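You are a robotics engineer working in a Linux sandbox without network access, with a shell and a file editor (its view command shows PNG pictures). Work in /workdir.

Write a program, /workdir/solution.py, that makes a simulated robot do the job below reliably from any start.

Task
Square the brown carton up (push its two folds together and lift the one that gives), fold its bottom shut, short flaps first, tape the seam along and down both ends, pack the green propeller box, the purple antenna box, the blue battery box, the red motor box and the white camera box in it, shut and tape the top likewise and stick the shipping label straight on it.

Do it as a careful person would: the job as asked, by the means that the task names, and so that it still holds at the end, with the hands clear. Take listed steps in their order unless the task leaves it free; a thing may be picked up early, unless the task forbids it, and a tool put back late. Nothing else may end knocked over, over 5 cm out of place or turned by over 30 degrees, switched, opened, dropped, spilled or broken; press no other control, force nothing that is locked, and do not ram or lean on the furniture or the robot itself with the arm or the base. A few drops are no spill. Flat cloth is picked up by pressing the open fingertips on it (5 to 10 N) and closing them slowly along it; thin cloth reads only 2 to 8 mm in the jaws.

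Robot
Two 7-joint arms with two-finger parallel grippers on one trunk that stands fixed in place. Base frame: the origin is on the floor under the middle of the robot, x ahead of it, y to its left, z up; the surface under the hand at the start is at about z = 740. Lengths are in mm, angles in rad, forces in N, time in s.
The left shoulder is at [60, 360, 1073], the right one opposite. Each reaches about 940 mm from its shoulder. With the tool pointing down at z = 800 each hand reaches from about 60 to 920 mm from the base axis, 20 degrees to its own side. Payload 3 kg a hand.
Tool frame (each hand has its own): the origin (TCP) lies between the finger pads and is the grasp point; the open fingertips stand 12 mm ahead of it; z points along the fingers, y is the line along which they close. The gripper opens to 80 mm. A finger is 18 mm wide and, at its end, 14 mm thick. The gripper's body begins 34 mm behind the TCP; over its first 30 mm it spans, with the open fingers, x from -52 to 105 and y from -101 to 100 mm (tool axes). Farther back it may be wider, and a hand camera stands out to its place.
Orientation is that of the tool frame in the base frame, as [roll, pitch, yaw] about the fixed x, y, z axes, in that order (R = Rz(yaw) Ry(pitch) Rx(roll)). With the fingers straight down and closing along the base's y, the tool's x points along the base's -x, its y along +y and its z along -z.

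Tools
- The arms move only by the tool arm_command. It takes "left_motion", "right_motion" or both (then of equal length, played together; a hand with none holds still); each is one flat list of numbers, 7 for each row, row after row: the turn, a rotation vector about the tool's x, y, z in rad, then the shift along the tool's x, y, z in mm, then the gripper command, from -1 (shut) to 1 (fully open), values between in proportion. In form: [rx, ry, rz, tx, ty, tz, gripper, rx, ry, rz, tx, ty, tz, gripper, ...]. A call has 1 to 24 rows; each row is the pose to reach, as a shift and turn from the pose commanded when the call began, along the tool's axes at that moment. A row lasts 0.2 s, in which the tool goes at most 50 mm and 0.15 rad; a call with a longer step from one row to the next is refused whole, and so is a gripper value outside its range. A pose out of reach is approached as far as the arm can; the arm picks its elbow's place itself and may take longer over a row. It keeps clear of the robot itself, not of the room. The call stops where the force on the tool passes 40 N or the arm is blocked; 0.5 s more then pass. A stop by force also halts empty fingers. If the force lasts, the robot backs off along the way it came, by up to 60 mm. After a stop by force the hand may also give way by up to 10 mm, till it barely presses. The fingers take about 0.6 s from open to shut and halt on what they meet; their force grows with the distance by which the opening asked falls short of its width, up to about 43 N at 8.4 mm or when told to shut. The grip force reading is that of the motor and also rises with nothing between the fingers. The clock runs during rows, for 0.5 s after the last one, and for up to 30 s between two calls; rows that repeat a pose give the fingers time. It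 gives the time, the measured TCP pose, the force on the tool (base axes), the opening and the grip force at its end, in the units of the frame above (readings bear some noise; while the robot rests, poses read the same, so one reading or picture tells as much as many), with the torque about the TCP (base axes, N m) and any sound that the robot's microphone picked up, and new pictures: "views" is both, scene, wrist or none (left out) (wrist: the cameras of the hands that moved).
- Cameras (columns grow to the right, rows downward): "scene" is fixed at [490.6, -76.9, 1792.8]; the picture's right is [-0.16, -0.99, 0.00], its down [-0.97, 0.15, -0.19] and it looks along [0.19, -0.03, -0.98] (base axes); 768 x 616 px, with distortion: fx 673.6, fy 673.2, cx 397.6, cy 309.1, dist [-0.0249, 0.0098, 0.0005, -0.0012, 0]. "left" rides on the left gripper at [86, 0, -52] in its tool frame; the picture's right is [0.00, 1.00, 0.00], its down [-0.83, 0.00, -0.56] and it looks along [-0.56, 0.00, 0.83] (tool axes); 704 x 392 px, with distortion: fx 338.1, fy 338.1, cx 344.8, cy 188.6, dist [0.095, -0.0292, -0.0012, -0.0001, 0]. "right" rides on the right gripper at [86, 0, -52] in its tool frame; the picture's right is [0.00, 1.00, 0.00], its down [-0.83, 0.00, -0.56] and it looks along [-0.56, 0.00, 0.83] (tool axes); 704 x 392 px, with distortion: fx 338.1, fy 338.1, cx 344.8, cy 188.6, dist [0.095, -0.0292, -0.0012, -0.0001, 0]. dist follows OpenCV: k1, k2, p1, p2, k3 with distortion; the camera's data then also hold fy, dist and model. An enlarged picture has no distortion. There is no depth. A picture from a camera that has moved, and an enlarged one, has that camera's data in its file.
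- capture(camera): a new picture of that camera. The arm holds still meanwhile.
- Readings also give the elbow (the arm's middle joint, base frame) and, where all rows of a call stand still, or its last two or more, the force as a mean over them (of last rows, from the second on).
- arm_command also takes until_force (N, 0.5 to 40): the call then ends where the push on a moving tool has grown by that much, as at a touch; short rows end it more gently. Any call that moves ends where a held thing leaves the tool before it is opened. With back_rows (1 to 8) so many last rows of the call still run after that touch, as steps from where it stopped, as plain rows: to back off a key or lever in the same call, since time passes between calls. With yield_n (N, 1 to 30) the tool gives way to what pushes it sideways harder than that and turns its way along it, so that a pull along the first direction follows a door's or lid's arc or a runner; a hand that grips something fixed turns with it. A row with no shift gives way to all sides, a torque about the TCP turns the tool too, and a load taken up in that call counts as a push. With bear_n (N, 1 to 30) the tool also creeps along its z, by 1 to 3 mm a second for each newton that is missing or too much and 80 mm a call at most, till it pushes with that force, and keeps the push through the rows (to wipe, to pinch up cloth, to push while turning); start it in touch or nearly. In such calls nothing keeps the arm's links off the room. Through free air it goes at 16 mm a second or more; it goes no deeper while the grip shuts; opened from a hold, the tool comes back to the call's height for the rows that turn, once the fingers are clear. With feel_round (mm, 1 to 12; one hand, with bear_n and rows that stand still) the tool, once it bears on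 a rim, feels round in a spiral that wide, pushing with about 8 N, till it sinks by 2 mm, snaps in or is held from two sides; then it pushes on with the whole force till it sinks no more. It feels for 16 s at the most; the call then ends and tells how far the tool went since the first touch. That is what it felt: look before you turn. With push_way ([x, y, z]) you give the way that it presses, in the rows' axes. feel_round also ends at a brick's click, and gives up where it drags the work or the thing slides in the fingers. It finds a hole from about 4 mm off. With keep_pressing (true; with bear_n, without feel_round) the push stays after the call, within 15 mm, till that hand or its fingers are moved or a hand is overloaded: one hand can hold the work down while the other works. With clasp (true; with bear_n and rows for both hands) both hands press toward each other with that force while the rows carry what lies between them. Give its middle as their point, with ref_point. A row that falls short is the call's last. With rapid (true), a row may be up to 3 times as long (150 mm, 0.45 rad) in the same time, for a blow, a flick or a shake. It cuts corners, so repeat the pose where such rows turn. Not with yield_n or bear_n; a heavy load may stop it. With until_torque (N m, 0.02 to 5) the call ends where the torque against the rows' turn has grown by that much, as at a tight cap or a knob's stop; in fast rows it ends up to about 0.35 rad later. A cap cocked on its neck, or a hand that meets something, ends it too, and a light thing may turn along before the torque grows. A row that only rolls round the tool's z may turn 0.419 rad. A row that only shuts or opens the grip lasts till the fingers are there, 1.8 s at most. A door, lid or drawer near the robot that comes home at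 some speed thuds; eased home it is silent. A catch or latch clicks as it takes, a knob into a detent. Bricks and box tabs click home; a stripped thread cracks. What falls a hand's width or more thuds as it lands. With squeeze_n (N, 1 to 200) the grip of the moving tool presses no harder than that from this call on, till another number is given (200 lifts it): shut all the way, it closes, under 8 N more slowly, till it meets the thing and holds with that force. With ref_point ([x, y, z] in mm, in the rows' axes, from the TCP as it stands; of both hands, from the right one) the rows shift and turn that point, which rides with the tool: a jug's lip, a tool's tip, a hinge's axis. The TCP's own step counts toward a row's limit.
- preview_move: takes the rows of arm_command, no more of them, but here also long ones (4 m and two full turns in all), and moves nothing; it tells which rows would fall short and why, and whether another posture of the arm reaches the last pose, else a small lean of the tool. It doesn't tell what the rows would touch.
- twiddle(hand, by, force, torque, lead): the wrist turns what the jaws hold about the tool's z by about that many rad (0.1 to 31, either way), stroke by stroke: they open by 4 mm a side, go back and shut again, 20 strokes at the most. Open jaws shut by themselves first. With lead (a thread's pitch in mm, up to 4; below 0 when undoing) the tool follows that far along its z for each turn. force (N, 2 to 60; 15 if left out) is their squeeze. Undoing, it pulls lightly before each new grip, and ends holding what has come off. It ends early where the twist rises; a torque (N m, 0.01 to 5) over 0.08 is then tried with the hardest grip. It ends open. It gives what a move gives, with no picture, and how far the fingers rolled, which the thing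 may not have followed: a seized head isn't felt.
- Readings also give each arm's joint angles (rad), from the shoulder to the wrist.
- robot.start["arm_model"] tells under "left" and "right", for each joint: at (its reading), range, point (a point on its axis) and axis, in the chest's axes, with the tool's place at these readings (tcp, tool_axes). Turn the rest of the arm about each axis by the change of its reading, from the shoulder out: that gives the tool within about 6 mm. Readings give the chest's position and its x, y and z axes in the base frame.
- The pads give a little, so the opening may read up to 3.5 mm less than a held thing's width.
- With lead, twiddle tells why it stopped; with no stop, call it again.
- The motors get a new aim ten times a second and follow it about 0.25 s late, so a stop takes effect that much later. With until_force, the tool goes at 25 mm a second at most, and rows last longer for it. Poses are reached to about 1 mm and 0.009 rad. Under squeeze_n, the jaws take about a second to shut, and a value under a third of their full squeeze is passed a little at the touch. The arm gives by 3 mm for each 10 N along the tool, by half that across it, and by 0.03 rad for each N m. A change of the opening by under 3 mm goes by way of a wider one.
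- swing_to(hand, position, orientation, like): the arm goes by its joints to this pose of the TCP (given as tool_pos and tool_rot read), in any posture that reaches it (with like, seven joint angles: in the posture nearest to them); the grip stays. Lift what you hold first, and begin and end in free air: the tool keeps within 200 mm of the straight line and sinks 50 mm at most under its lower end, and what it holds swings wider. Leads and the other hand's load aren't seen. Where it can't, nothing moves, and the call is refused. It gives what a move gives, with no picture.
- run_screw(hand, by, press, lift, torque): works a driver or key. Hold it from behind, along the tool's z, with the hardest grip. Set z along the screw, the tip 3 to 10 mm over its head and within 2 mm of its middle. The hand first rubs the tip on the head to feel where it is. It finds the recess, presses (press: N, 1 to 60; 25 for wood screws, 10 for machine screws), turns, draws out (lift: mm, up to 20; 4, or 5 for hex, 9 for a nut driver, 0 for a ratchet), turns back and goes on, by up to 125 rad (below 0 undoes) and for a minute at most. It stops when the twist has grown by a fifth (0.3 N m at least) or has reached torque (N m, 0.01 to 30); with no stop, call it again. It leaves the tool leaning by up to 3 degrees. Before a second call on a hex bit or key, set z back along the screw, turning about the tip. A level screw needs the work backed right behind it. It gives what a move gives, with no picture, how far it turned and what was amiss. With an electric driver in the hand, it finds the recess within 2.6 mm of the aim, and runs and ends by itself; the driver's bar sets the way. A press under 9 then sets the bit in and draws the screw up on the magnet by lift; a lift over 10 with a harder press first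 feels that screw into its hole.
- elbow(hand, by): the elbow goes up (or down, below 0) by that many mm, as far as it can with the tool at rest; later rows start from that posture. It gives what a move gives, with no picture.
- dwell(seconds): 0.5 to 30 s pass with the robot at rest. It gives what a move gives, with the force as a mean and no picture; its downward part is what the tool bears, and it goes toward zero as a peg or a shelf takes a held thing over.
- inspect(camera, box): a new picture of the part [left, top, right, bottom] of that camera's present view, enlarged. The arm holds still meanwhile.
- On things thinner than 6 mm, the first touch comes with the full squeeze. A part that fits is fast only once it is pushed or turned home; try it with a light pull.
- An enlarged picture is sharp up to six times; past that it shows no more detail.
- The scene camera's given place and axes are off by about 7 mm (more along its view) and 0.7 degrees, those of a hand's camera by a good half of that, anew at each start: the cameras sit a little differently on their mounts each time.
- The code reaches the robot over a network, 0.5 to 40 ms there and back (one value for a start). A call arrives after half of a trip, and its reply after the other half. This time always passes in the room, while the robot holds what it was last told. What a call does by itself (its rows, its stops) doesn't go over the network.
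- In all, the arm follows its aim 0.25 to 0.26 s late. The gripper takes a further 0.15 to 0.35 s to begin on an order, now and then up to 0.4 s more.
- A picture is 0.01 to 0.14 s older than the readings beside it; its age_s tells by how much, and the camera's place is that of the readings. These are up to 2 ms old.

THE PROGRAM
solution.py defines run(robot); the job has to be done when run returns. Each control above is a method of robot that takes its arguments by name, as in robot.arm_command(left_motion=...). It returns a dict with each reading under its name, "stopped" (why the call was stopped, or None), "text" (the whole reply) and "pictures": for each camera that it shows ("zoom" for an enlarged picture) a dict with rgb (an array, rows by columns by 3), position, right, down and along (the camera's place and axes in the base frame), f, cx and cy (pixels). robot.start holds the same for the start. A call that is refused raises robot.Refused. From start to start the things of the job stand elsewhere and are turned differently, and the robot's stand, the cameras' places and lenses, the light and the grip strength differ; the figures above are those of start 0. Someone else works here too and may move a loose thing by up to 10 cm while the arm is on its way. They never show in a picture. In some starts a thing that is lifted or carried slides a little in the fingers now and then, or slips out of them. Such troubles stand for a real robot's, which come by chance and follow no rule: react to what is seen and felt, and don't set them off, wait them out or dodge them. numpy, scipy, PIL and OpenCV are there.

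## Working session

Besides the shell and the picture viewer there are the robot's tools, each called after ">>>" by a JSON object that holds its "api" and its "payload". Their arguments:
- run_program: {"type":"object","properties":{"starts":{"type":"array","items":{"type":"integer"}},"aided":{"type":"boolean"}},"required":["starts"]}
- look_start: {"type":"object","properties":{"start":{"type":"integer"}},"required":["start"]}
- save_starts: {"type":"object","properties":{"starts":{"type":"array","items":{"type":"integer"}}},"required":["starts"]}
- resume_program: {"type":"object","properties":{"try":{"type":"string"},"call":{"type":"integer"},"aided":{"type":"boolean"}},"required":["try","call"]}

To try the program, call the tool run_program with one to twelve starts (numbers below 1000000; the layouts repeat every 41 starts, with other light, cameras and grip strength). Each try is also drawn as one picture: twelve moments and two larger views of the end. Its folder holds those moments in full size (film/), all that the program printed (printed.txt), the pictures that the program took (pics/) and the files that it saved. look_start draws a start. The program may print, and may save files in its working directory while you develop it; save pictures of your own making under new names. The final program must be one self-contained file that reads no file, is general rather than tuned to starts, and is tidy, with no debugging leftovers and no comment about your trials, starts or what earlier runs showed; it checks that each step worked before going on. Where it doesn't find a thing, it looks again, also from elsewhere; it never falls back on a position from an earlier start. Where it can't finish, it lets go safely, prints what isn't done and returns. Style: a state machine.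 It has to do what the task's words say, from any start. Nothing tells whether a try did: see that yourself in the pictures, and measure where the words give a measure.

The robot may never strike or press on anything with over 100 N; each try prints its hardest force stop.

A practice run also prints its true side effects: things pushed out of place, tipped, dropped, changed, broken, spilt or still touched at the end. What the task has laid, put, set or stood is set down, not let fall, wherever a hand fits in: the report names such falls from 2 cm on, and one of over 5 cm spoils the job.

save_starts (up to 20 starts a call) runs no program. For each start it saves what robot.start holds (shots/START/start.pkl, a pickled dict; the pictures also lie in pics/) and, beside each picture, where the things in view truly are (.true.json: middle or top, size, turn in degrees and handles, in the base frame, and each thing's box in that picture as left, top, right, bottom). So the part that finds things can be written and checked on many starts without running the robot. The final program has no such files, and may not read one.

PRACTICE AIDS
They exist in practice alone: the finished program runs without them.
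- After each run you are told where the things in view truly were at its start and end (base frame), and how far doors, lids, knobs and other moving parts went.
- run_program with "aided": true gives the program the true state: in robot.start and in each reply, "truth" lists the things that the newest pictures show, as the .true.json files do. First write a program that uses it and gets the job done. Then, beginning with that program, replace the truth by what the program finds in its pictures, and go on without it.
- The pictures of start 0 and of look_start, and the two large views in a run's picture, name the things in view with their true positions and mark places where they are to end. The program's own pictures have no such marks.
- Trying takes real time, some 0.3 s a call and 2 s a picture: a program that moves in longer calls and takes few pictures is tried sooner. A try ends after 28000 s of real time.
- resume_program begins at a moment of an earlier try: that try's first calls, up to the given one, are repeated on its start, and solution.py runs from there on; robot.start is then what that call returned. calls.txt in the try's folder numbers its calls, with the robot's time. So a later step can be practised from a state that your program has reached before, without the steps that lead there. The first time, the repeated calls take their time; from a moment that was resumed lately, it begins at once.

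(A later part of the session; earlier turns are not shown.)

```bash
cd /workdir && cat src/60_planning*
```

```text
# ---------------------------------------------------------------- planning

WORK_POSES, TAPING_POSES = work_poses()
SPREAD = (0, 0, -75, -75)       # the top flaps during packing
# Per box: the pitch at which it is taken by its end (None: upright, in the middle), and the hand's x and y in the
# carton. The two long boxes go on the floor and the others on top of them, where the fingers can set them down.
PACKING = {'green': (24, 34, -26), 'purple': (28, 28, 26), 'blue': (None, 12, 26),
           'red': (None, 25, -24), 'white': (None, -25, -25)}
# A thing goes to a place while a hand goes from one pose to another; the way is 'dragged', 'slid', 'low' or 'high'.
Move = namedtuple('Move', 'name hand way start end place')
ARM_ROOM = 40                   # what the robot itself keeps free between its arms
SLACKS = (0, 5, 10)             # by which the margins round things shrink where no move is found


class Carton(namedtuple('Carton', 'attitude place flaps skew', defaults=[(0, 0, 0, 0), 0.0])):
    """The carton: 'flat', 'lying', 'inverted' or 'upright', with the angles of its upper flaps."""

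    def can_be_clasped(self):
        return min(self.flaps[2:]) > -15

    def blocks(self):
        shape = flat_shape() if self.attitude == 'flat' else carton_shape(self.attitude, self.flaps, self.skew)
        return placed(shape.hull, self.place)


class Table:
    """What stands where, and the places and grasps that follow from it."""

    def __init__(self):
        self.edge = None
        self.shapes = {'feeder': feeder_shape(), 'board': board_shape(), 'shirts': shirts_shape()}
        self.lies = {'gun': READY, **BOXES}         # for a box, its length, width and height as it lies
        self.places = {}
        self.spot = None            # where the carton is worked on
        self.gun_home = None        # where the gun was found
        self.gun_stand = None       # where it waits while there is taping to do

    def shape(self, name):
        if name in BOXES:
            return box_shape(name, self.lies[name])
        return gun_shape(self.lies[name]) if name == 'gun' else self.shapes[name]

    def hull(self, name):
        return placed(self.shape(name).hull, self.places[name])

    def blocks(self, without=()):
        return [block for name in self.places if name not in without for block in self.hull(name)]

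    def fixtures(self, without=()):
        return self.blocks((*BOXES, *without))

    def obstacles(self, name, carton, slack=0):
        """What a hand has to keep clear of while it moves a thing. The slack takes from the margins."""
        return [Block(block.centre, block.half - slack, block.axes) for block in self.blocks([name]) + carton]

    def loose_boxes(self):
        return [name for name in BOXES if name in self.places]

    @staticmethod
    def work_balls():
        """The room that the hands, the gun and the carton need, in the frame of the spot."""
        hands = balls_along(WORK_POSES['left'] + WORK_POSES['right'])
        turning = np.column_stack([circle(0, 0, TABLE + 5, 138, 30), np.zeros(30)])
        floor = np.array([(x, y, TABLE + 5, 20) for x in range(-100, 101, 40) for y in range(-70, 71, 35)])
        gun = np.vstack([balls_along(p.opened(22) for p in TAPING_POSES)] + [gun_balls(p) for p in TAPING_POSES])
        return np.vstack([hands, turning, floor]), gun

    @staticmethod
    def room_between_arms(carton, gun):
        """Between the right arm at the gun and the left one that holds the flaps of the carton down."""
        grasp = gun_grasp().within(gun)
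        return between_balls(balls_along([grasp, grasp.back(35)], 'right'),
                             arm_balls('left', straddle_pose('upright').within(carton)))

    def choose_spot(self):
        """The place for the carton with the most room and reach to spare."""
        hands, gun = self.work_balls()
        pinch = label_pinch_pose().within(self.places['feeder'])
        pinch = balls_along([pinch, pinch.back(50)])
        shut = [Block.spanning((-109, 109), (-79, 79), (TABLE, top_of('upright')))]
        filling = [Pose(np.array([x, -26, TABLE + 72]), downward(180 * (x < 0))) for x in (-35, 35)]
        filling += short_flap_path('left', 'upright')[:2]
        clasp = flip_pose('left', HALF_SHORT, MIDDLE['upright'] + FLIP_OFFSET, 0)
        shoulder = np.array([(*(SHOULDERS['right'] + out * unit([2, 1, 0])), 58) for out in (0, 25, 50, 75)])
        fixtures, but_gun = self.fixtures(), self.fixtures(['gun'])

        def spare(spot):
            reach = [reach_left('right', p.within(spot)) for p in TAPING_POSES + WORK_POSES['right'][-3:]]
            reach += [reach_left('left', p.within(spot)) for p in filling]
            rooms = [min(reach) - 5, 515 - max(reach), spot.x - 130 - self.edge]
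            if min(rooms) > -10:
                rooms += [clearance(balls_within(hands, spot), fixtures), clearance(balls_within(gun, spot), but_gun),
                          clearance(pinch, placed(shut, spot)), 55 - 100 * easy_posture('left', clasp.within(spot))[1],
                          self.room_between_arms(spot, self.gun_home) + 10,
                          between_balls(balls_within(gun, spot), shoulder) + 12]
            return -np.log(np.exp(-np.array(rooms) / 8).sum()) * 8 - 100 * (len(rooms) == 3) - spot.yaw / 5

        spots = itertools.product(range(490, 611, 12), range(-290, -30, 15), (20, 23, 26, 30))
        self.spot = max((Place(*spot) for spot in spots), key=spare)
        return spare(self.spot)

    def choose_gun_stand(self):
        """The gun's home, or a place near it if that leaves too little room between the arms."""
        home, hands = self.gun_home, balls_within(self.work_balls()[0], self.spot)
        obstacles = self.fixtures(['gun'])

        def worth(place):
            return min(self.room_between_arms(self.spot, place) - ARM_ROOM,
                       clearance(self.rim('gun', place), obstacles) - 10,
                       clearance(hands, placed(self.shape('gun').hull, place)), 18) - place.gap(home) / 15

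        places = [Place(home.x + x, home.y - y, yaw)
                  for x in range(0, 151, 25) for y in (0, 20, 40) for yaw in (0, 12, 24)]
        self.gun_stand = home if self.room_between_arms(self.spot, home) > ARM_ROOM + 5 else max(places, key=worth)

    def gun_lies_at(self, place):
        return self.lies['gun'] == READY and self.places['gun'].near(place, 25, 12)

    @staticmethod
    def squaring_balls():
        """The room needed to square the carton and to clasp it, in the flat carton's frame."""
        poses = [pose for hand in HANDS for pose in squaring_path(hand)[::4] + [fold_pose(hand, 2, 0, -12)]]
        poses += [clasp_pose(hand, half, TABLE + 120, -45).shifted(62 * Y) for hand in HANDS for half in (105, 140)]
        return np.vstack([balls_along(poses), block_balls(flat_shape().hull)])

    def choose_squaring_place(self):
        balls, fixtures = self.squaring_balls(), self.fixtures()
        over = clasp_pose('right', 140, LOW_WAY, -45)

        def worth(place):
            room = min(clearance(balls_within(balls, place), fixtures), place.x - self.edge - 85, 25,
                       (525 - reach_left('right', over.within(place))) / 2)
            return room - (place.gap(Place(max(self.spot.x - 60, 480), self.spot.y - 50, 0)) + 4 * abs(place.yaw)) / 15

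        places = itertools.product(range(440, 581, 20), range(-350, -49, 15), (-16, -8, 0, 8, 16))
        return max((Place(*place) for place in places), key=worth)

    @staticmethod
    def sweep(route):
        rim = block_balls(flat_shape().hull, 20)
        rim = rim[rim[:, 2] > TABLE + 10]
        return np.vstack([balls_within(rim, a.toward(b, share)) for a, b in zip(route, route[1:])
                          for share in np.linspace(0, 1, 2 + int(a.gap(b) / 15 + abs(a.yaw - b.yaw) / 4))])

    def choose_route(self, start, goal):
        """A way to slide the flat carton that touches no fixture and few boxes."""
        start = start._replace(yaw=goal.yaw + wrap(start.yaw - goal.yaw))
        fixtures = self.fixtures()

        def cost(route):
            balls = self.sweep(route)
            struck = sum(clearance(balls, self.hull(name)) < 8 for name in self.loose_boxes())
            length = sum(a.gap(b) for a, b in zip(route, route[1:]))
            return 20 * max(0, 8 - clearance(balls, fixtures)) + 10 * struck + length / 25

        routes = [[start, goal]]
        for x, y in itertools.product((-50, 0, 50), (-50, 0, 50, 100)):
            middle = Place(max(goal.x + x, self.edge + 75), goal.y + y, 0)
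            routes.append([start, middle._replace(yaw=start.yaw), middle._replace(yaw=goal.yaw), goal])
        return min(routes, key=cost)

    @staticmethod
    def roomiest(hand, options, obstacles):
        """The best of some ways to take hold of a thing, or None if none is free."""
        best, most = None, -np.inf
        for pose, awkward in sorted(options, key=lambda option: option[1]):
            if 15 - awkward > most:
                balls = balls_along([pose, pose.back(30), pose.back(70), pose.shifted(40 * Z), pose.shifted(90 * Z)])
                balls = np.vstack([balls, forearm_balls(hand, pose)])
                room = min(clearance(balls, obstacles), lowest(balls) - TABLE, 15)
                if room > 4 and room - awkward > most:
                    best, most = pose, room - awkward
        return best

    def is_free(self, hand, pose, obstacles):
        """Whether a hand can come to a pose with room round it and without folding its arm tightly."""
        return (within_reach(hand, pose) and reach_left(hand, pose) < 370
                and self.roomiest(hand, [(pose, 0)], obstacles) is not None)

    def packing_grasp(self, name, place, carton):
        """The grasp with which a box can go straight into the carton, once those before it are packed."""
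        pitch = PACKING[name][0]
        before = list(BOXES)[:list(BOXES).index(name) + 1]
        obstacles = self.blocks(before) + placed(carton_shape('upright', SPREAD).blocks, carton)
        options = grasps('left', place, self.lies[name], [pitch or 0], (0, -8, 8), at_end=pitch is not None)
        return self.roomiest('left', options, obstacles)

    def lifting_grasp(self, hand, name, place, obstacles):
        options = grasps(hand, place, self.lies[name], (0, 15, -15, 30, -30, 45, -45), (0, -8, 8, -15, 15, -20, 20))
        return self.roomiest(hand, options, obstacles)

    def rim(self, name, place):
        return block_balls(placed(self.shape(name).hull, place), 12)

    def lifts(self, hand, name, obstacles, good):
        """Moves that lift a box to a good, free place."""
        here = self.places[name]
        grasp = self.lifting_grasp(hand, name, here, obstacles)
        if grasp is None:
            return
        places = [Place(x, y, here.yaw + azimuth - azimuth_of(grasp.axes)) for azimuth in (45, 0, -45, -90, -135, -180)
                  for x in np.arange(max(self.edge + 70, 330), self.edge + 420, 25)
                  for y in np.arange(self.spot.y + 125, self.places['shirts'].y + 130, 25)]
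        for place in sorted(places, key=lambda p: p.gap(here) + abs(wrap(p.yaw - here.yaw)) / 2):
            pose = grasp.carried(here, place)
            if (within_reach(hand, pose) and clearance(self.rim(name, place), obstacles) > 45
                    and clearance(balls_along([pose, pose.back(50)]), obstacles) > 10 and good(place)):
                yield Move(name, hand, 'high', grasp, pose, place)

    def drags(self, hand, name, obstacles, good):
        """Moves that draw a thing along the table to a good place. The fingers press behind its middle, lest it tip."""
        here = self.places[name]
        least = min(clearance(self.rim(name, here), obstacles) - 4, 8)
        options = sorted(presses(hand, here, self.shape(name).tops), key=lambda option: option[1])
        poses = [pose for pose, _ in options if self.roomiest(hand, [(pose, 0)], obstacles)]
        for length, way in itertools.product((35, 60, 100, 150, 200) if poses else (), circle(0, 0, 0, 1, 16)):
            track = [Place(*(here() + way * d)[:2], here.yaw) for d in np.linspace(length, 0, length // 12)]
            if (track[0].x > self.edge + 60 and clearance(self.rim(name, track[0]), obstacles) > 12
                    and clearance(np.vstack([self.rim(name, p) for p in track]), obstacles) > least and good(track[0])):
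                for pose in (pose.shifted(-behind * way) for behind in (10, 3) for pose in poses):
                    path = [pose.carried(here, place) for place in track]
                    if (within_reach(hand, path[0]) and self.roomiest(hand, [(pose, 0)], obstacles)
                            and clearance(balls_along(path[::2], hand), obstacles) > 4):
                        yield Move(name, hand, 'dragged', pose, path[0], track[0])

    def rearrangement(self, names, good, carton):
        """A move that brings one of some boxes to a good place.

        Failing that, it brings one to where the left hand can lift it, takes a neighbour away, or draws one nearer.
        """
        def liftable(name, place):
            return self.lifting_grasp('left', name, place, self.obstacles(name, carton))

        def gap(place):
            return min(place.gap(self.places[name]) for name in names)

        def aside(name, place):
            return gap(place) > 190 and good(name, place)

        def nearer(name, place):
            handy = Place(self.edge + 150, self.spot.y + 330, 0)
            return place.gap(handy) < self.places[name].gap(handy) - 30

        stuck = [name for name in names if not liftable(name, self.places[name])]
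        neighbours = [name for name in self.loose_boxes() if 0 < gap(self.places[name]) < 170]
        neighbours.sort(key=lambda name: gap(self.places[name]))
        goals = (good, names), (liftable, stuck), (aside, neighbours), (nearer, stuck)
        for slack, (goal, chosen) in itertools.product(SLACKS, goals):
            for means, hand, name in itertools.product((self.lifts, self.drags), HANDS, chosen):
                for move in means(hand, name, self.obstacles(name, carton, slack), functools.partial(goal, name)):
                    return move
        raise Trouble('found no way to move the box that is ' + ' or '.join(names))

    def choose_gun_way(self, grasp, carton):
        """The low way for the gun that keeps farthest from the carton, the fixtures and the left arm."""
        obstacles = self.fixtures(['gun']) + carton.blocks()
        left = arm_balls('left', straddle_pose(carton.attitude).within(carton.place))

        def cost(end):
            rooms = [min(clearance(np.vstack([gun_balls(pose), hand_balls(pose.opened(22))]), obstacles),
                         between_balls(arm_balls('right', pose), left), reach_left('right', pose))
                     for pose in gun_way(grasp, carton.place, *end)]
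            return np.square(np.minimum(rooms, 40) - 40).sum() + np.hypot(end[0] - 110, end[1] + 250)

        ends = itertools.product(range(20, 141, 30), range(-280, -159, 30))
        return gun_way(grasp, carton.place, *min(ends, key=cost))

    def slides(self, hand, name, obstacles, good):
        """Moves that slide the gun to a good place, turning it toward its stand."""
        here = self.places[name]
        least = min(clearance(self.rim(name, here), obstacles) - 4, 8)
        poses = [pose.within(here) for pose in itertools.chain(*gun_holds(self.lies[name]))]
        body = self.hull(name)[1:]      # fingers that are opened for the handle have to keep clear of it
        poses = [pose for pose in poses if self.is_free(hand, pose, obstacles + body * (pose.opening < 60))]
        turn = wrap(self.gun_stand.yaw - here.yaw)
        places = [Place(here.x + x, here.y + y, here.yaw + by)
                  for x in range(-200, 151, 50) for y in range(-200, 51, 50)
                  for by in {np.clip(turn, -most, most) for most in (0, 45, 90)}] if poses else []
        for place in sorted(filter(self.on_table, places), key=self.way_to_stand):
            track = [here.toward(place, share) for share in np.linspace(1, 0, 12)]
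            if (place != here and clearance(self.rim(name, place), obstacles) > 25
                    and clearance(np.vstack([self.rim(name, p) for p in track]), obstacles) > least and good(place)):
                for pose in poses:
                    path = [pose.carried(here, p) for p in track]
                    if (all(self.is_free(hand, p, ()) for p in path[::4])
                            and clearance(balls_along(path, hand), obstacles) > 6):
                        yield Move(name, hand, 'slid', pose, path[0], place)

    def on_table(self, gun):
        """Whether the gun's middle is no nearer to an edge than is known to be safe."""
        return gun.x > self.edge + 150 and gun.y > self.gun_stand.y - 25

    def way_to_stand(self, gun):
        return gun.gap(self.gun_stand) + 2 * abs(wrap(gun.yaw - self.gun_stand.yaw))

    def gun_lifts(self, goal, holds, obstacles):
        """Moves that lift the gun to a goal. If it does not lie on its plate, they tip it over near there."""
        here, lie = self.places['gun'], self.lies['gun']
        shifts = itertools.product(range(-150, 101, 50), (0, 40, 80), (0, -20, 20, 160, 180))
        for x, y, turn in sorted(shifts, key=np.linalg.norm) if lie.roll else [(0, 0, 0)]:
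            place = Place(goal.x + x, goal.y + y, here.yaw + wrap(goal.yaw + turn - here.yaw))
            landed = block_balls(placed(gun_shape(READY).hull, place))
            for hold in holds if not lie.roll or self.on_table(place) and clearance(landed, obstacles) > 25 else ():
                release = gun_release(lie, hold).within(place)
                if not lie.roll or self.is_free('right', release, obstacles):
                    sweep = np.vstack([self.rim('gun', here.toward(place, share)) for share in np.linspace(.1, .9, 9)])
                    low = lie == READY and abs(place.yaw - here.yaw) < 70 and clearance(sweep, obstacles) > 20
                    yield Move('gun', 'right', 'low' if low else 'high', hold.within(here), release, place)

    def gun_move(self, goal, carton):
        """The next move that brings the gun toward a goal: a lift, else a move to where it can be lifted, or nearer.

        Where there is no other way, the gun may push loose boxes aside.
        """
        def holds(place, obstacles):
            return [hold for hold in gun_holds(self.lies['gun'])[0]
                    if self.is_free('right', hold.within(place), obstacles)]

        def liftable(place):
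            return self.on_table(place) and holds(place, self.obstacles('gun', carton, -15))

        def nearer(by, place):
            return self.on_table(place) and self.way_to_stand(place) < self.way_to_stand(here) - by

        here = self.places['gun']
        goods = liftable, functools.partial(nearer, 120), functools.partial(nearer, 40)
        for obstacles in [self.obstacles('gun', carton, slack) for slack in SLACKS] + [self.fixtures(['gun']) + carton]:
            moves = [means(hand, 'gun', obstacles, good) for hand in HANDS[::-1] for good in goods
                     for means in (self.slides, self.drags)]
            free = holds(here, obstacles)
            for move in self.gun_lifts(goal, free, obstacles) if free else itertools.chain(*moves):
                return move
        return None

    def choose_refuge(self, carton):
        """A free place to which the carton can be carried, as far as may be from the gun."""
        obstacles = self.blocks(['gun'])

        def free(place):
            track = [carton._replace(place=carton.place.toward(place, share)) for share in (.4, .7, 1)]
            clasps = {hand: shift_pose(hand, HALF_SHORT + 60, top_of(carton.attitude)).within(place) for hand in HANDS}
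            balls = np.vstack([balls_along(clasps.values())] + [block_balls(c.blocks(), 15) for c in track])
            return (place.x - 135 > self.edge and all(reach_left(hand, clasps[hand]) < 460 for hand in HANDS)
                    and clearance(balls, obstacles) > 12)

        shifts = itertools.product(range(-100, 21, 20), range(-100, 121, 20), (0, -15))
        places = [carton.place.moved(*shift) for shift in shifts]
        return next(filter(free, sorted(places, key=lambda place: -round(place.gap(self.places['gun'])))), carton.place)
```

```bash
cd /workdir && cat src/50_arms*
```

```text
# ---------------------------------------------------------------- arms

REST = {hand: Pose(np.array([500, -50 + 530 * SIDE[hand], HIGH]), downward(-60 * SIDE[hand]), 80) for hand in HANDS}


class Trouble(Exception):
    """A step did not go as it should."""


class OutOfReach(Trouble):
    """An arm could not follow its path."""


class Arms:
    """Moves the hands along poses given in the base frame."""

    def __init__(self, robot):
        self.robot, self.reply = robot, robot.start
        self.aim = {hand: self.pose(hand) for hand in HANDS}
        self.lost_at = []           # where a hand was when a thing that has not been found since left it

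    def pose(self, hand):
        axes = Rotation.from_euler('xyz', self.reply[hand + '_tool_rot']).as_matrix()
        return Pose(np.array(self.reply[hand + '_tool_pos'], float), axes, self.opening(hand))

    def opening(self, hand):
        return self.reply[hand + '_opening']

    def force(self, hand):
        return np.array(self.reply.get(hand + '_mean force', self.reply[hand + '_contact_force']))

    def _resume_from_reading(self, hand):
        self.aim[hand] = self.pose(hand).opened(self.aim[hand].opening)

    def _rows(self, paths, step, turn):
        """Cut the paths into rows. Paths with equally many poses keep in step."""
        legs = {}
        for hand, path in paths.items():
            legs[hand], last = [], self.aim[hand]
            for pose in path:
                pose = pose.opened(last.opening) if pose.opening is None else pose
                angle = np.degrees(Rotation.from_matrix(last.axes.T @ pose.axes).magnitude())
                count = max(np.linalg.norm(pose.point - last.point) / step, angle / turn, 1)
                legs[hand].append((last, pose, math.ceil(count)))
                last = pose
        in_step = len({len(path) for path in paths.values()}) == 1
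        rows = {hand: [] for hand in paths}
        for hand in paths:
            for k, (last, pose, count) in enumerate(legs[hand]):
                count = max(other[k][2] for other in legs.values()) if in_step else count
                rows[hand] += [last.toward(pose, share) for share in np.arange(1, count + 1) / count]
        length = max((len(r) for r in rows.values()), default=0)
        return {hand: r + r[-1:] * (length - len(r)) for hand, r in rows.items()}, length

    def move(self, paths, step=48, turn=8.4, loaded=False, **options):
        """Follow a path of poses with each given hand. Tells whether a force that was asked for ended it.

        In free air the move also makes up for the arm's present error; a loaded move keeps the arm's tension.
        """
        if not loaded:
            for hand in paths:
                self._resume_from_reading(hand)
        rows, length = self._rows(paths, step, turn)
        for first in range(0, length, 24):
            motions = {}
            for hand in paths:
                start, numbers = self.aim[hand], []
                for row in rows[hand][first:first + 24]:
                    numbers += [*Rotation.from_matrix(start.axes.T @ row.axes).as_rotvec(),
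                                *(row.point - start.point) @ start.axes, np.clip(row.opening / 40 - 1, -1, 1)]
                    self.aim[hand] = row
                motions[hand + '_motion'] = [float(n) for n in numbers]
            self.reply = self.robot.arm_command(**motions, **options)
            stopped = self.reply['stopped']
            shorts = {hand: np.linalg.norm(self.pose(hand).point - self.aim[hand].point) for hand in paths}
            gave_way = stopped or 'bear_n' in options
            for hand, short in shorts.items():
                if gave_way or short > (7 if f'{hand} hand out of reach' in self.reply['text'] else 25):
                    self._resume_from_reading(hand)
            if max(shorts.values()) > 25 and not gave_way:
                raise OutOfReach(f'the {max(shorts, key=shorts.get)} hand fell {max(shorts.values()):.0f} mm short')
            if stopped and 'as was asked' in stopped:
                return True
            if stopped and 'left the tool' in stopped:
                self.lost_at = [self.pose(hand).point for hand in HANDS if f'{hand} hand' in stopped]
            if stopped:
                raise Trouble(stopped)
        return False

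    def go(self, hand, *path, **options):
        return self.move({hand: path}, **options)

    def both(self, path_of, place, **options):
        """Move both hands along the paths that a function gives for each, in a place's frame."""
        return self.move({hand: [pose.within(place) for pose in path_of(hand)] for hand in HANDS}, **options)

    def touch(self, hand, pose, force, **options):
        return self.go(hand, pose, until_force=force, step=3, loaded=True, **options)

    def bear(self, hand, path, way, force, **options):
        """Follow a path while pressing along a way with a force."""
        push_way = [float(n) for n in way @ self.pose(hand).axes]
        self.go(hand, *path, bear_n=force, push_way=push_way, **options)

    def grip(self, hand, opening, **options):
        """Work the fingers where the hand is. Gives the opening that they reach."""
        self.go(hand, *[self.aim[hand].opened(opening)] * 3, loaded=True, **options)
        return self.opening(hand)

    def rise(self, hands, height):
        """Lift hands to a height. If an arm cannot follow, they are set more upright on the way."""
        def paths(tilt):
            poses = {hand: self.pose(hand).opened(None) for hand in hands}
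            return {hand: [drawn_in(hand, pose.righted(tilt).raised(height))] for hand, pose in poses.items()
                    if pose.point[2] < height - 15}

        try:
            self.move(paths(0))
        except OutOfReach:
            self.move(paths(35))

    def joints(self, hand):
        return np.array(self.reply[hand + '_joint angles'])

    def _turning_path(self, hand, pose):
        """A straight path to a pose, along which the wrist's joints turn evenly."""
        start, first, last = self.pose(hand), self.joints(hand), easy_posture(hand, pose)[0]
        forearms = [Rotation.from_matrix(p.axes) * wrist_turn(hand, q).inv() for p, q in ((start, first), (pose, last))]
        sway = (forearms[0].inv() * forearms[1]).as_rotvec()
        path = []
        for share in np.arange(1, 6) / 5:
            turn = forearms[0] * Rotation.from_rotvec(sway * share) * wrist_turn(hand, first + (last - first) * share)
            path.append(Pose(start.point + (pose.point - start.point) * share, turn.as_matrix(), pose.opening))
        return path

    def _awkward(self, hand, wound):
        """Whether the arm is in a posture from which it may not follow: shoulder wound up or wrist turned over."""
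        joints, easy = self.joints(hand), easy_posture(hand, self.pose(hand))[0]
        return abs(joints[2]) > wound or joints[5] < -.2 and abs(joints[4] - easy[4]) > 1.2

    def travel(self, poses, height=HIGH):
        """Bring hands to poses by way of a safe height. An arm that fares badly starts anew from the easy posture."""
        stuck = []
        for last_try in (False, True):
            self.rise(poses, height)
            for hand in poses:
                if hand in stuck or self._awkward(hand, 1.7):
                    self.swing(hand)
            try:
                self.move({hand: self._turning_path(hand, drawn_in(hand, pose.raised(height))) + [pose]
                           for hand, pose in poses.items()})
            except OutOfReach:
                if last_try:
                    raise
            stuck = [hand for hand, pose in poses.items()
                     if self._awkward(hand, 2.3) or np.linalg.norm(self.pose(hand).point - pose.point) > 25]
            if not stuck:
                break
        for hand in poses:
            self._raise_elbow(hand)

    def _raise_elbow(self, hand):
        """An elbow that has sunk inward would be in the other arm's way."""
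        inward = SIDE[hand] * unit(np.cross(self.pose(hand).back(207).point - SHOULDERS[hand], Z))
        if self.joints(hand)[1] > .3 and (self.reply[hand + '_elbow'] - SHOULDERS[hand]) @ inward > 60:
            self.reply = self.robot.elbow(hand=hand, by=150)

    def swing(self, hand):
        """Go by the joints into the easy posture, well out on the hand's own side, if there is a way."""
        for shift in ((0, 0, 50), (120, -100 * SIDE[hand], 120)):
            aside = REST[hand].shifted(shift)
            try:
                self.reply = self.robot.swing_to(
                    hand=hand, position=[float(n) for n in aside.point],
                    orientation=[float(n) for n in Rotation.from_matrix(aside.axes).as_euler('xyz')],
                    like=[float(n) for n in easy_posture(hand, aside)[0]])
            except self.robot.Refused:
                continue
            self._resume_from_reading(hand)
            if self.reply['stopped']:
                raise Trouble(self.reply['stopped'])
            return
```

```bash
cd /workdir && grep -n "def \|^class " src/70_job* | head -120; grep -n "def arm_balls" -B45 -A25 src/*.py | head -150
```

```text
15:def sure(fit, edges=.4, colour=.3):
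19:class Job:
22:    def __init__(self, robot):
34:    def run(self, state='survey'):
48:    def tried(self, state):
52:    def finished(self, step):
56:    def gun_goal(self):
62:    def travel(self, **poses):
65:    def pictures_from(self, **poses):
69:    def watch_pose(self, hand, side_on=None):
77:    def fit_carton(self, views, carton, radius):
86:    def glance(self, views):
93:    def locate_carton(self, views=None, others=()):
109:    def recognise(self, name, views):
131:    def look_for(self, name, hand):
136:        def shown_by(views):
151:    def find(self, name, hand):
155:    def reach_for(self, name, hand, pose, offset):
171:    def rest(self, hand):
175:    def close_in(self, hand, pose):
180:    def take_hold(self, hand, width, squeeze):
187:    def pick_up(self, hand, pose, width, squeeze):
192:    def release(self, hand):
196:    def set_down(self, hand, from_afar=True):
204:    def press_and_slide(self, hand, path, force, step):
213:    def make(self, move):
240:    def lead(self, goal):
252:    def shift(self, goal):
263:    def carry(self, pose_of, half, start, end, lift):
265:        def both(stages, **options):
269:        def on_the_way(share):
288:    def let_go(self):
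292:        def unclasp():
295:        def withdraw(hand):
300:        def leave(hand):
323:    def survey(self):
362:    def clear(self):
369:        def room(name, place):
372:        def good(name, place, margin=25):
381:    def slide(self):
401:    def square(self):
418:    def assess(self):
438:    def stand(self):
448:    def fold_shorts(self):
463:    def turn(self):
470:    def fold_longs(self):
483:        def close(*hands):
518:    def take_gun(self):
532:    def tape(self):
537:        def roller(x, up, lean, y=0.0):
540:        def roll(stages, way, force, give, depth):
593:    def put_gun(self):
606:    def fetch_gun(self):
626:    def give_way(self):
631:    def check_tape(self):
650:    def flip(self):
657:    def spread(self):
668:    def pack(self):
709:    def peel(self):
730:    def stick(self):
749:    def rub(self):
770:def run(robot):
src/40_paths.py-100-    k = np.argmin(strain + .08 * np.abs(roll))
src/40_paths.py-101-    return np.array([-s * np.arctan2(wrist[k, 1], wrist[k, 0]), .1, 0, 2.1, roll[k], bend[k], last[k]]), strain[k]
src/40_paths.py-102-
src/40_paths.py-103-
src/40_paths.py-104-def wrist_turn(hand, joints):
src/40_paths.py-105-    """The turn from the forearm to the tool."""
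src/40_paths.py-106-    return Rotation.from_euler('ZYZ', joints[4:] * [-SIDE[hand], 1, -SIDE[hand]])
src/40_paths.py-107-
src/40_paths.py-108-
src/40_paths.py-109-def reach_left(hand, pose):
src/40_paths.py-110-    """How much farther the arm could stretch."""
src/40_paths.py-111-    x, y, z = (SHOULDERS[hand] - pose.back(207).point) @ pose.axes
src/40_paths.py-112-    return 715 - np.hypot(np.hypot(x, y) - 88, z)
src/40_paths.py-113-
src/40_paths.py-114-
src/40_paths.py-115-def drawn_in(hand, pose):
src/40_paths.py-116-    """The pose, shifted toward the shoulder as far as needed to reach it."""
src/40_paths.py-117-    while reach_left(hand, pose) < 15:
src/40_paths.py-118-        pose = pose.shifted(10 * unit(at_height(SHOULDERS[hand] - pose.point, 0)))
src/40_paths.py-119-    return pose
src/40_paths.py-120-
src/40_paths.py-121-
src/40_paths.py-122-def hand_balls(pose):
src/40_paths.py-123-    """The hand and wrist as rows of centre and radius."""
src/40_paths.py-124-    half = (80 if pose.opening is None else pose.opening) / 2
src/40_paths.py-125-    balls = [(0, y, z, 22) for y in (-79, -52, -26, 0, 26, 52, 79) for z in (-56, -84)]
src/40_paths.py-126-    balls += [(-34, 0, -60, 20), (50, 0, -72, 18), (91, 0, -62, 24), (0, 0, -132, 50), (0, 0, -215, 95)]
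src/40_paths.py-127-    for s in (-1, 1):
src/40_paths.py-128-        balls += [(0, s * (half + 7), 4, 8), (0, s * (half + 13), -11, 11), (0, s * (half + 14), -26, 12)]
src/40_paths.py-129-        balls += [(x, s * 93, -42, 9) for x in (-11, 11)]
src/40_paths.py-130-    balls = np.array(balls, float)
src/40_paths.py-131-    balls[:, :3] = pose.point + balls[:, :3] @ pose.axes.T
src/40_paths.py-132-    return balls
src/40_paths.py-133-
src/40_paths.py-134-
src/40_paths.py-135-def forearm_balls(hand, pose):
src/40_paths.py-136-    """The forearm: its broad end stands off from the tool's axis toward the shoulder; the rest rises to the elbow."""
src/40_paths.py-137-    point, z = pose.back(207).point, pose.axes[:, 2]
src/40_paths.py-138-    hinge = unit(np.cross(z, SHOULDERS[hand] - point))
src/40_paths.py-139-    wrist = point + 88 * np.cross(hinge, z)
src/40_paths.py-140-    rising = unit(SHOULDERS[hand] + 300 * Z - wrist)
src/40_paths.py-141-    offsets = -85 * hinge, 0 * hinge, 85 * hinge, 90 * rising, 180 * rising
src/40_paths.py-142-    return np.array([(*(wrist + offset), 60) for offset in offsets])
src/40_paths.py-143-
src/40_paths.py-144-
src/40_paths.py:145:def arm_balls(hand, pose):
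src/40_paths.py-146-    return np.vstack([hand_balls(pose), forearm_balls(hand, pose)])
src/40_paths.py-147-
src/40_paths.py-148-
src/40_paths.py-149-def between_balls(some, others):
src/40_paths.py-150-    return np.min(np.linalg.norm(some[:, None, :3] - others[:, :3], axis=-1) - some[:, None, 3] - others[:, 3])
src/40_paths.py-151-
src/40_paths.py-152-
src/40_paths.py-153-def lowest(balls):
src/40_paths.py-154-    return np.min(balls[:, 2] - balls[:, 3])
src/40_paths.py-155-
src/40_paths.py-156-
src/40_paths.py-157-def block_balls(blocks, spacing=25):
src/40_paths.py-158-    """Points on the edges of blocks, as balls without radius."""
src/40_paths.py-159-    lines = np.concatenate([b.edges() for b in blocks])
src/40_paths.py-160-    points = np.vstack([points_on(lines, *sample_lines(lines, spacing)), *(b.corners() for b in blocks)])
src/40_paths.py-161-    return np.column_stack([points, np.zeros(len(points))])
src/40_paths.py-162-
src/40_paths.py-163-
src/40_paths.py-164-def balls_along(poses, hand=None):
src/40_paths.py-165-    """The hand at some poses; with the forearm if it is told which hand."""
src/40_paths.py-166-    return np.vstack([arm_balls(hand, pose) if hand else hand_balls(pose) for pose in poses])
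src/40_paths.py-167-
src/40_paths.py-168-
src/40_paths.py-169-def balls_within(balls, place):
src/40_paths.py-170-    return np.column_stack([place.all(balls[:, :3]), balls[:, 3]])
```

```bash
cd /workdir && sed -n 1,260p src/70_job*
```

```text
# ---------------------------------------------------------------- the job

SURVEY = [{hand: Pose(np.array([540, y, HIGH + 20]), rot(X, 8 * SIDE[hand]) @ downward(-90 * SIDE[hand]), 80)
           for hand, y in zip(HANDS, ys)} for ys in ((400, -630), (130, -330))]
FACE = {'inverted': 'bottom', 'upright': 'top'}
STEPS = ['square the carton', 'shut the bottom', 'tape the bottom', *(f'pack the {name} box' for name in BOXES),
         'shut the top', 'tape the top', 'stick the label']
# Where to go on after trouble, if not with the same state, and how often a state may run for one step of the job.
RESUME = {'slide': 'clear', 'square': 'assess', 'stand': 'assess', 'flip': 'assess', 'take_gun': 'fetch_gun',
          'tape': 'fetch_gun', 'put_gun': 'fetch_gun', 'give_way': 'fetch_gun', 'stick': 'rub'}
PATIENCE = {'clear': 20, 'slide': 6, 'turn': 8, 'fold_longs': 10, 'take_gun': 8, 'tape': 8, 'fetch_gun': 14, 'pack': 12}


def sure(fit, edges=.4, colour=.3):
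    return fit is not None and fit.edges > edges and fit.colour > colour and fit.seen > .35


class Job:
    """The state machine: each state is a method that gives the name of the next one."""

    def __init__(self, robot):
        self.robot, self.arms, self.table = robot, Arms(robot), Table()
        self.eyes = Eyes(robot, self.arms)
        self.carton = None
        self.squaring_place = self.route = None
        self.taped = False          # whether a strip is on that has not been checked yet
        self.loads = {}             # per hand, the pose at which it can set down what it holds
        self.clasping = False
        self.look_alike = {}        # per box, the area of its colour that the carton shows without it
        self.todo = list(STEPS)
        self.visits = Counter()

    def run(self, state='survey'):
        while state:
            self.visits[state, self.todo[0]] += 1
            if self.tried(state) > PATIENCE.get(state, 4):
                break
            try:
                state = getattr(self, state)()
            except (Trouble, self.robot.Refused) as trouble:
                print(f'{state}: {trouble}')
                self.let_go()
                state = None if self.loads else RESUME.get(state, state)
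        self.let_go()
        print('Not done: ' + ', '.join(self.todo) if self.todo else 'The job is done.')

    def tried(self, state):
        """How often a state has run for the present step of the job."""
        return self.visits[state, self.todo[0]]

    def finished(self, step):
        if step in self.todo:
            self.todo.remove(step)

    def gun_goal(self):
        """Where the gun belongs by now."""
        return self.table.gun_home if self.taped and self.carton.attitude == 'upright' else self.table.gun_stand

    # ------------------------------------------------------------ looking

    def travel(self, **poses):
        self.arms.travel(poses, HIGH if self.carton.attitude == 'inverted' else LOW_WAY)

    def pictures_from(self, **poses):
        self.travel(**poses)
        return [self.eyes.look(hand) for hand in poses]

    def watch_pose(self, hand, side_on=None):
        """From the hand's side at the carton, with the wrist turned as it is unless told otherwise."""
        if side_on is None:
            side_on = self.arms.pose(hand).axes[:, 0] @ (SIDE[hand] * Y - Z) < -.5
        axes = sideways(hand, 70) if side_on else downward(-90 * SIDE[hand], -16)
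        middle = {'flat': TABLE, 'lying': TABLE + 80, 'inverted': TABLE + 150, 'upright': TABLE + 90}
        return drawn_in(hand, gaze(self.carton.place(z=middle[self.carton.attitude]), axes, 400))

    def fit_carton(self, views, carton, radius):
        """The carton as these views show it near a guess, and the evidence for it."""
        if carton.attitude == 'flat':
            fit = (find_large(flat_shape(), views, carton.place, radius, np.arange(-180, 180, 6)) if radius
                   else find_near(flat_shape(), views, carton.place))
            return carton._replace(place=fit.place), fit.edges - .1
        fit, flaps, skew = find_carton(views, *carton, radius)
        return Carton(carton.attitude, fit.place, flaps, skew), fit.edges

    def glance(self, views):
        """Correct the carton's place by views taken during the work, if they show it well. Gives that place."""
        carton, evidence = self.fit_carton(views, self.carton, 0)
        if evidence > .28:
            self.carton = self.carton._replace(place=carton.place)
        return self.carton.place

    def locate_carton(self, views=None, others=()):
        """Find the carton, which may also be in one of some other states. Looks from elsewhere if need be.

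        An open carton shows most edges of a shut one too, so the shut one has to match clearly better.
        """
        for side_on in (None, False, True):
            if side_on is not None or not views:
                views = self.pictures_from(**{hand: self.watch_pose(hand, side_on) for hand in HANDS})
            for radius in (0, 130):
                carton, evidence = max((self.fit_carton(views, guess, radius) for guess in (self.carton, *others)),
                                       key=lambda found: found[1] - .1 * (found[0].flaps == SHUT))
                if evidence > .3:
                    self.carton = carton
                    return views
        raise Trouble('the carton is not to be seen')

    def recognise(self, name, views):
        """Note where these views show a loose thing. Tells whether they do."""
        table, screens = self.table, self.carton.blocks() if self.carton.attitude != 'flat' else ()
        last = table.places.get(name)
        as_before = last and find_near(table.shape(name), views, last, screens)
        fits = {table.lies.get(name): as_before}
        if name == 'gun' and not (sure(as_before, colour=.7) and len(views) == 1):
            fits = {lie: find_gun(views, lie, screens, table.places.get('red'))
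                    for lie in (GUN_LIES if last else [READY])}
        elif name == 'feeder' and not sure(as_before):
            fits = {None: find_feeder(views)}
        elif name in BOXES and not sure(as_before):
            length, width, height = BOXES[name]
            for size in ((length, width, height), (length, height, width)):
                if not any(map(sure, fits.values())):
                    fits[size] = find_box(views, name, size, screens)
        lies = [lie for lie in fits if sure(fits[lie]) or name == 'gun' and sure(fits[lie], .33, .6)]
        if lies:
            table.lies[name] = max(lies, key=lambda lie: merit(fits[lie]))
            table.places[name] = fits[table.lies[name]].place
        return bool(lies)

    def look_for(self, name, hand):
        """Look for a thing from where the hand is, then from other sides. Tells whether it is seen.

        It takes two more views to be sure how a fallen gun lies.
        """
        def shown_by(views):
            if not self.recognise(name, views):
                return False
            if name != 'gun' or self.table.lies[name] == READY:
                return True
            sides = overlooks(hand, self.table.places[name]())
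            return self.recognise(name, [view for side in sides for view in self.pictures_from(**{hand: side})])

        points = self.arms.lost_at + [self.table.places.get(name, Place(620, 100, 0))()]
        poses = [pose for point in points for pose in overlooks(hand, point)] + [both[hand] for both in SURVEY]
        seen = shown_by([self.eyes.look(hand)]) or any(shown_by(self.pictures_from(**{hand: pose})) for pose in poses)
        if seen:
            self.arms.lost_at = []
        return seen

    def find(self, name, hand):
        if not self.look_for(name, hand):
            raise Trouble(f'the {name} thing is not to be seen')

    def reach_for(self, name, hand, pose, offset):
        """Bring a hand near its pose at a thing and look again. Gives the corrected pose, or None if it has moved."""
        before, lie, near = self.table.places[name], self.table.lies.get(name), pose.shifted(offset)
        self.travel(**{hand: near})
        if name == 'gun' and lie != READY:
            return pose
        self.find(name, hand)
        now = self.table.places[name]
        if not now.near(before, 10, 8) or self.table.lies.get(name) != lie:
            return None
        if np.linalg.norm(self.arms.pose(hand).point - near.point) > 25:
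            self.travel(**{hand: near})
        return pose.carried(before, now)

    # ------------------------------------------------------------ handling

    def rest(self, hand):
        if np.linalg.norm(self.arms.pose(hand).point - REST[hand].point) > 20:
            self.travel(**{hand: REST[hand]})

    def close_in(self, hand, pose):
        if (self.arms.go(hand, pose.back(35), until_force=12) or self.arms.go(hand, pose.back(25), until_force=12)
                or self.arms.go(hand, pose, until_force=8, step=5, loaded=True)):
            raise Trouble('something is in the way of the fingers')

    def take_hold(self, hand, width, squeeze):
        before = self.arms.opening(hand)
        shut = self.arms.grip(hand, 0, squeeze_n=squeeze)
        if abs(shut + 1.5 - width) > 5:
            self.arms.grip(hand, before)
            raise Trouble(f'the fingers shut to {shut:.0f} mm instead of {width} mm')

    def pick_up(self, hand, pose, width, squeeze):
        self.close_in(hand, pose)
        self.take_hold(hand, width, squeeze)
        self.loads[hand] = pose

    def release(self, hand):
        self.arms.grip(hand, self.loads.pop(hand).opening)
        self.arms.go(hand, self.arms.pose(hand).back(40).opened(None))

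    def set_down(self, hand, from_afar=True):
        held = self.loads[hand].opened(None)
        if from_afar:
            self.travel(**{hand: held.shifted(35 * Z)})
        self.arms.go(hand, held.shifted(22 * Z))
        self.arms.touch(hand, held.shifted(-8 * Z), 4)
        self.release(hand)

    def press_and_slide(self, hand, path, force, step):
        """Set the fingertips on a thing and take it along."""
        self.arms.go(hand, path[0].shifted(12 * Z))
        if not self.arms.touch(hand, path[0].shifted(-10 * Z), 3):
            raise Trouble('the fingers found nothing to press on')
        sunk = (self.arms.pose(hand).point - path[0].point) * Z
        self.arms.bear(hand, [pose.shifted(sunk) for pose in path[:1] * 4 + path[1:]], -Z, force, step=step, turn=4)
        self.arms.go(hand, self.arms.pose(hand).shifted(30 * Z).opened(None))

    def make(self, move):
        """Lift or drag a thing to another place, and look where it has come to lie."""
        name, hand = move.name, move.hand
        self.rest('right' if hand == 'left' else 'left')
        start = self.reach_for(name, hand, move.start, -(130 if name == 'gun' else 70) * move.start.axes[:, 2])
        if start is None:
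            return
        if move.way == 'dragged':
            self.press_and_slide(hand, [start, move.end], 10 if name == 'gun' else 4, 5)
        else:
            self.pick_up(hand, start, start.opening - 24, 200 if name == 'gun' else 25)
        if move.way == 'slid':
            here = self.table.places[name]
            goal = move.place._replace(yaw=here.yaw + wrap(move.place.yaw - here.yaw))
            self.arms.go(hand, *(start.carried(here, here.toward(goal, share)).opened(None)
                                 for share in np.linspace(0, 1, 12)), step=15, turn=5, loaded=True)
            self.release(hand)
        elif move.way != 'dragged':
            self.arms.go(hand, start.shifted(50 * Z).opened(None), step=20, loaded=True)
            self.loads[hand] = move.end
            if move.way == 'low':
                self.arms.go(hand, move.end.shifted(40 * Z).opened(None), step=30)
            self.set_down(hand, from_afar=move.way == 'high')
        self.table.places[name] = move.place
        self.arms.go(hand, drawn_in(hand, move.end.back(90).opened(80)))
        self.find(name, hand)

    def lead(self, goal):
        """Take the empty carton to a place by the upright long flap at the right hand's side."""
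        arms, (attitude, here, _, skew) = self.arms, self.carton
        pinch = Pose(rot(Z, -skew) @ [0, -HALF_SHORT, top_of(attitude) + 61], DOWN, 50)
        self.travel(left=REST['left'], right=pinch.within(here).back(60))
        self.close_in('right', pinch.within(here))
        self.take_hold('right', CARD, 200)
        held = pinch.opened(0)
        arms.go('right', *(held.shifted(6 * Z).within(here.toward(goal, share)) for share in np.linspace(0, 1, 19)),
                held.within(goal), loaded=True)
        arms.grip('right', 40)

    def shift(self, goal):
        """Bring the standing carton to another place, and look where it has come to stand."""
        attitude, here, flaps, _ = self.carton
        if attitude == 'inverted' and (abs(flaps[2]) < 15 or abs(wrap(here.yaw - goal.yaw)) > 40):
            self.lead(goal)
        else:
            z = top_of(attitude) - 22
            self.carry(shift_pose, HALF_SHORT + CARD / 2, (here, z, 0), (goal, z, 0), z + 10)
        self.carton = self.carton._replace(place=goal)
```

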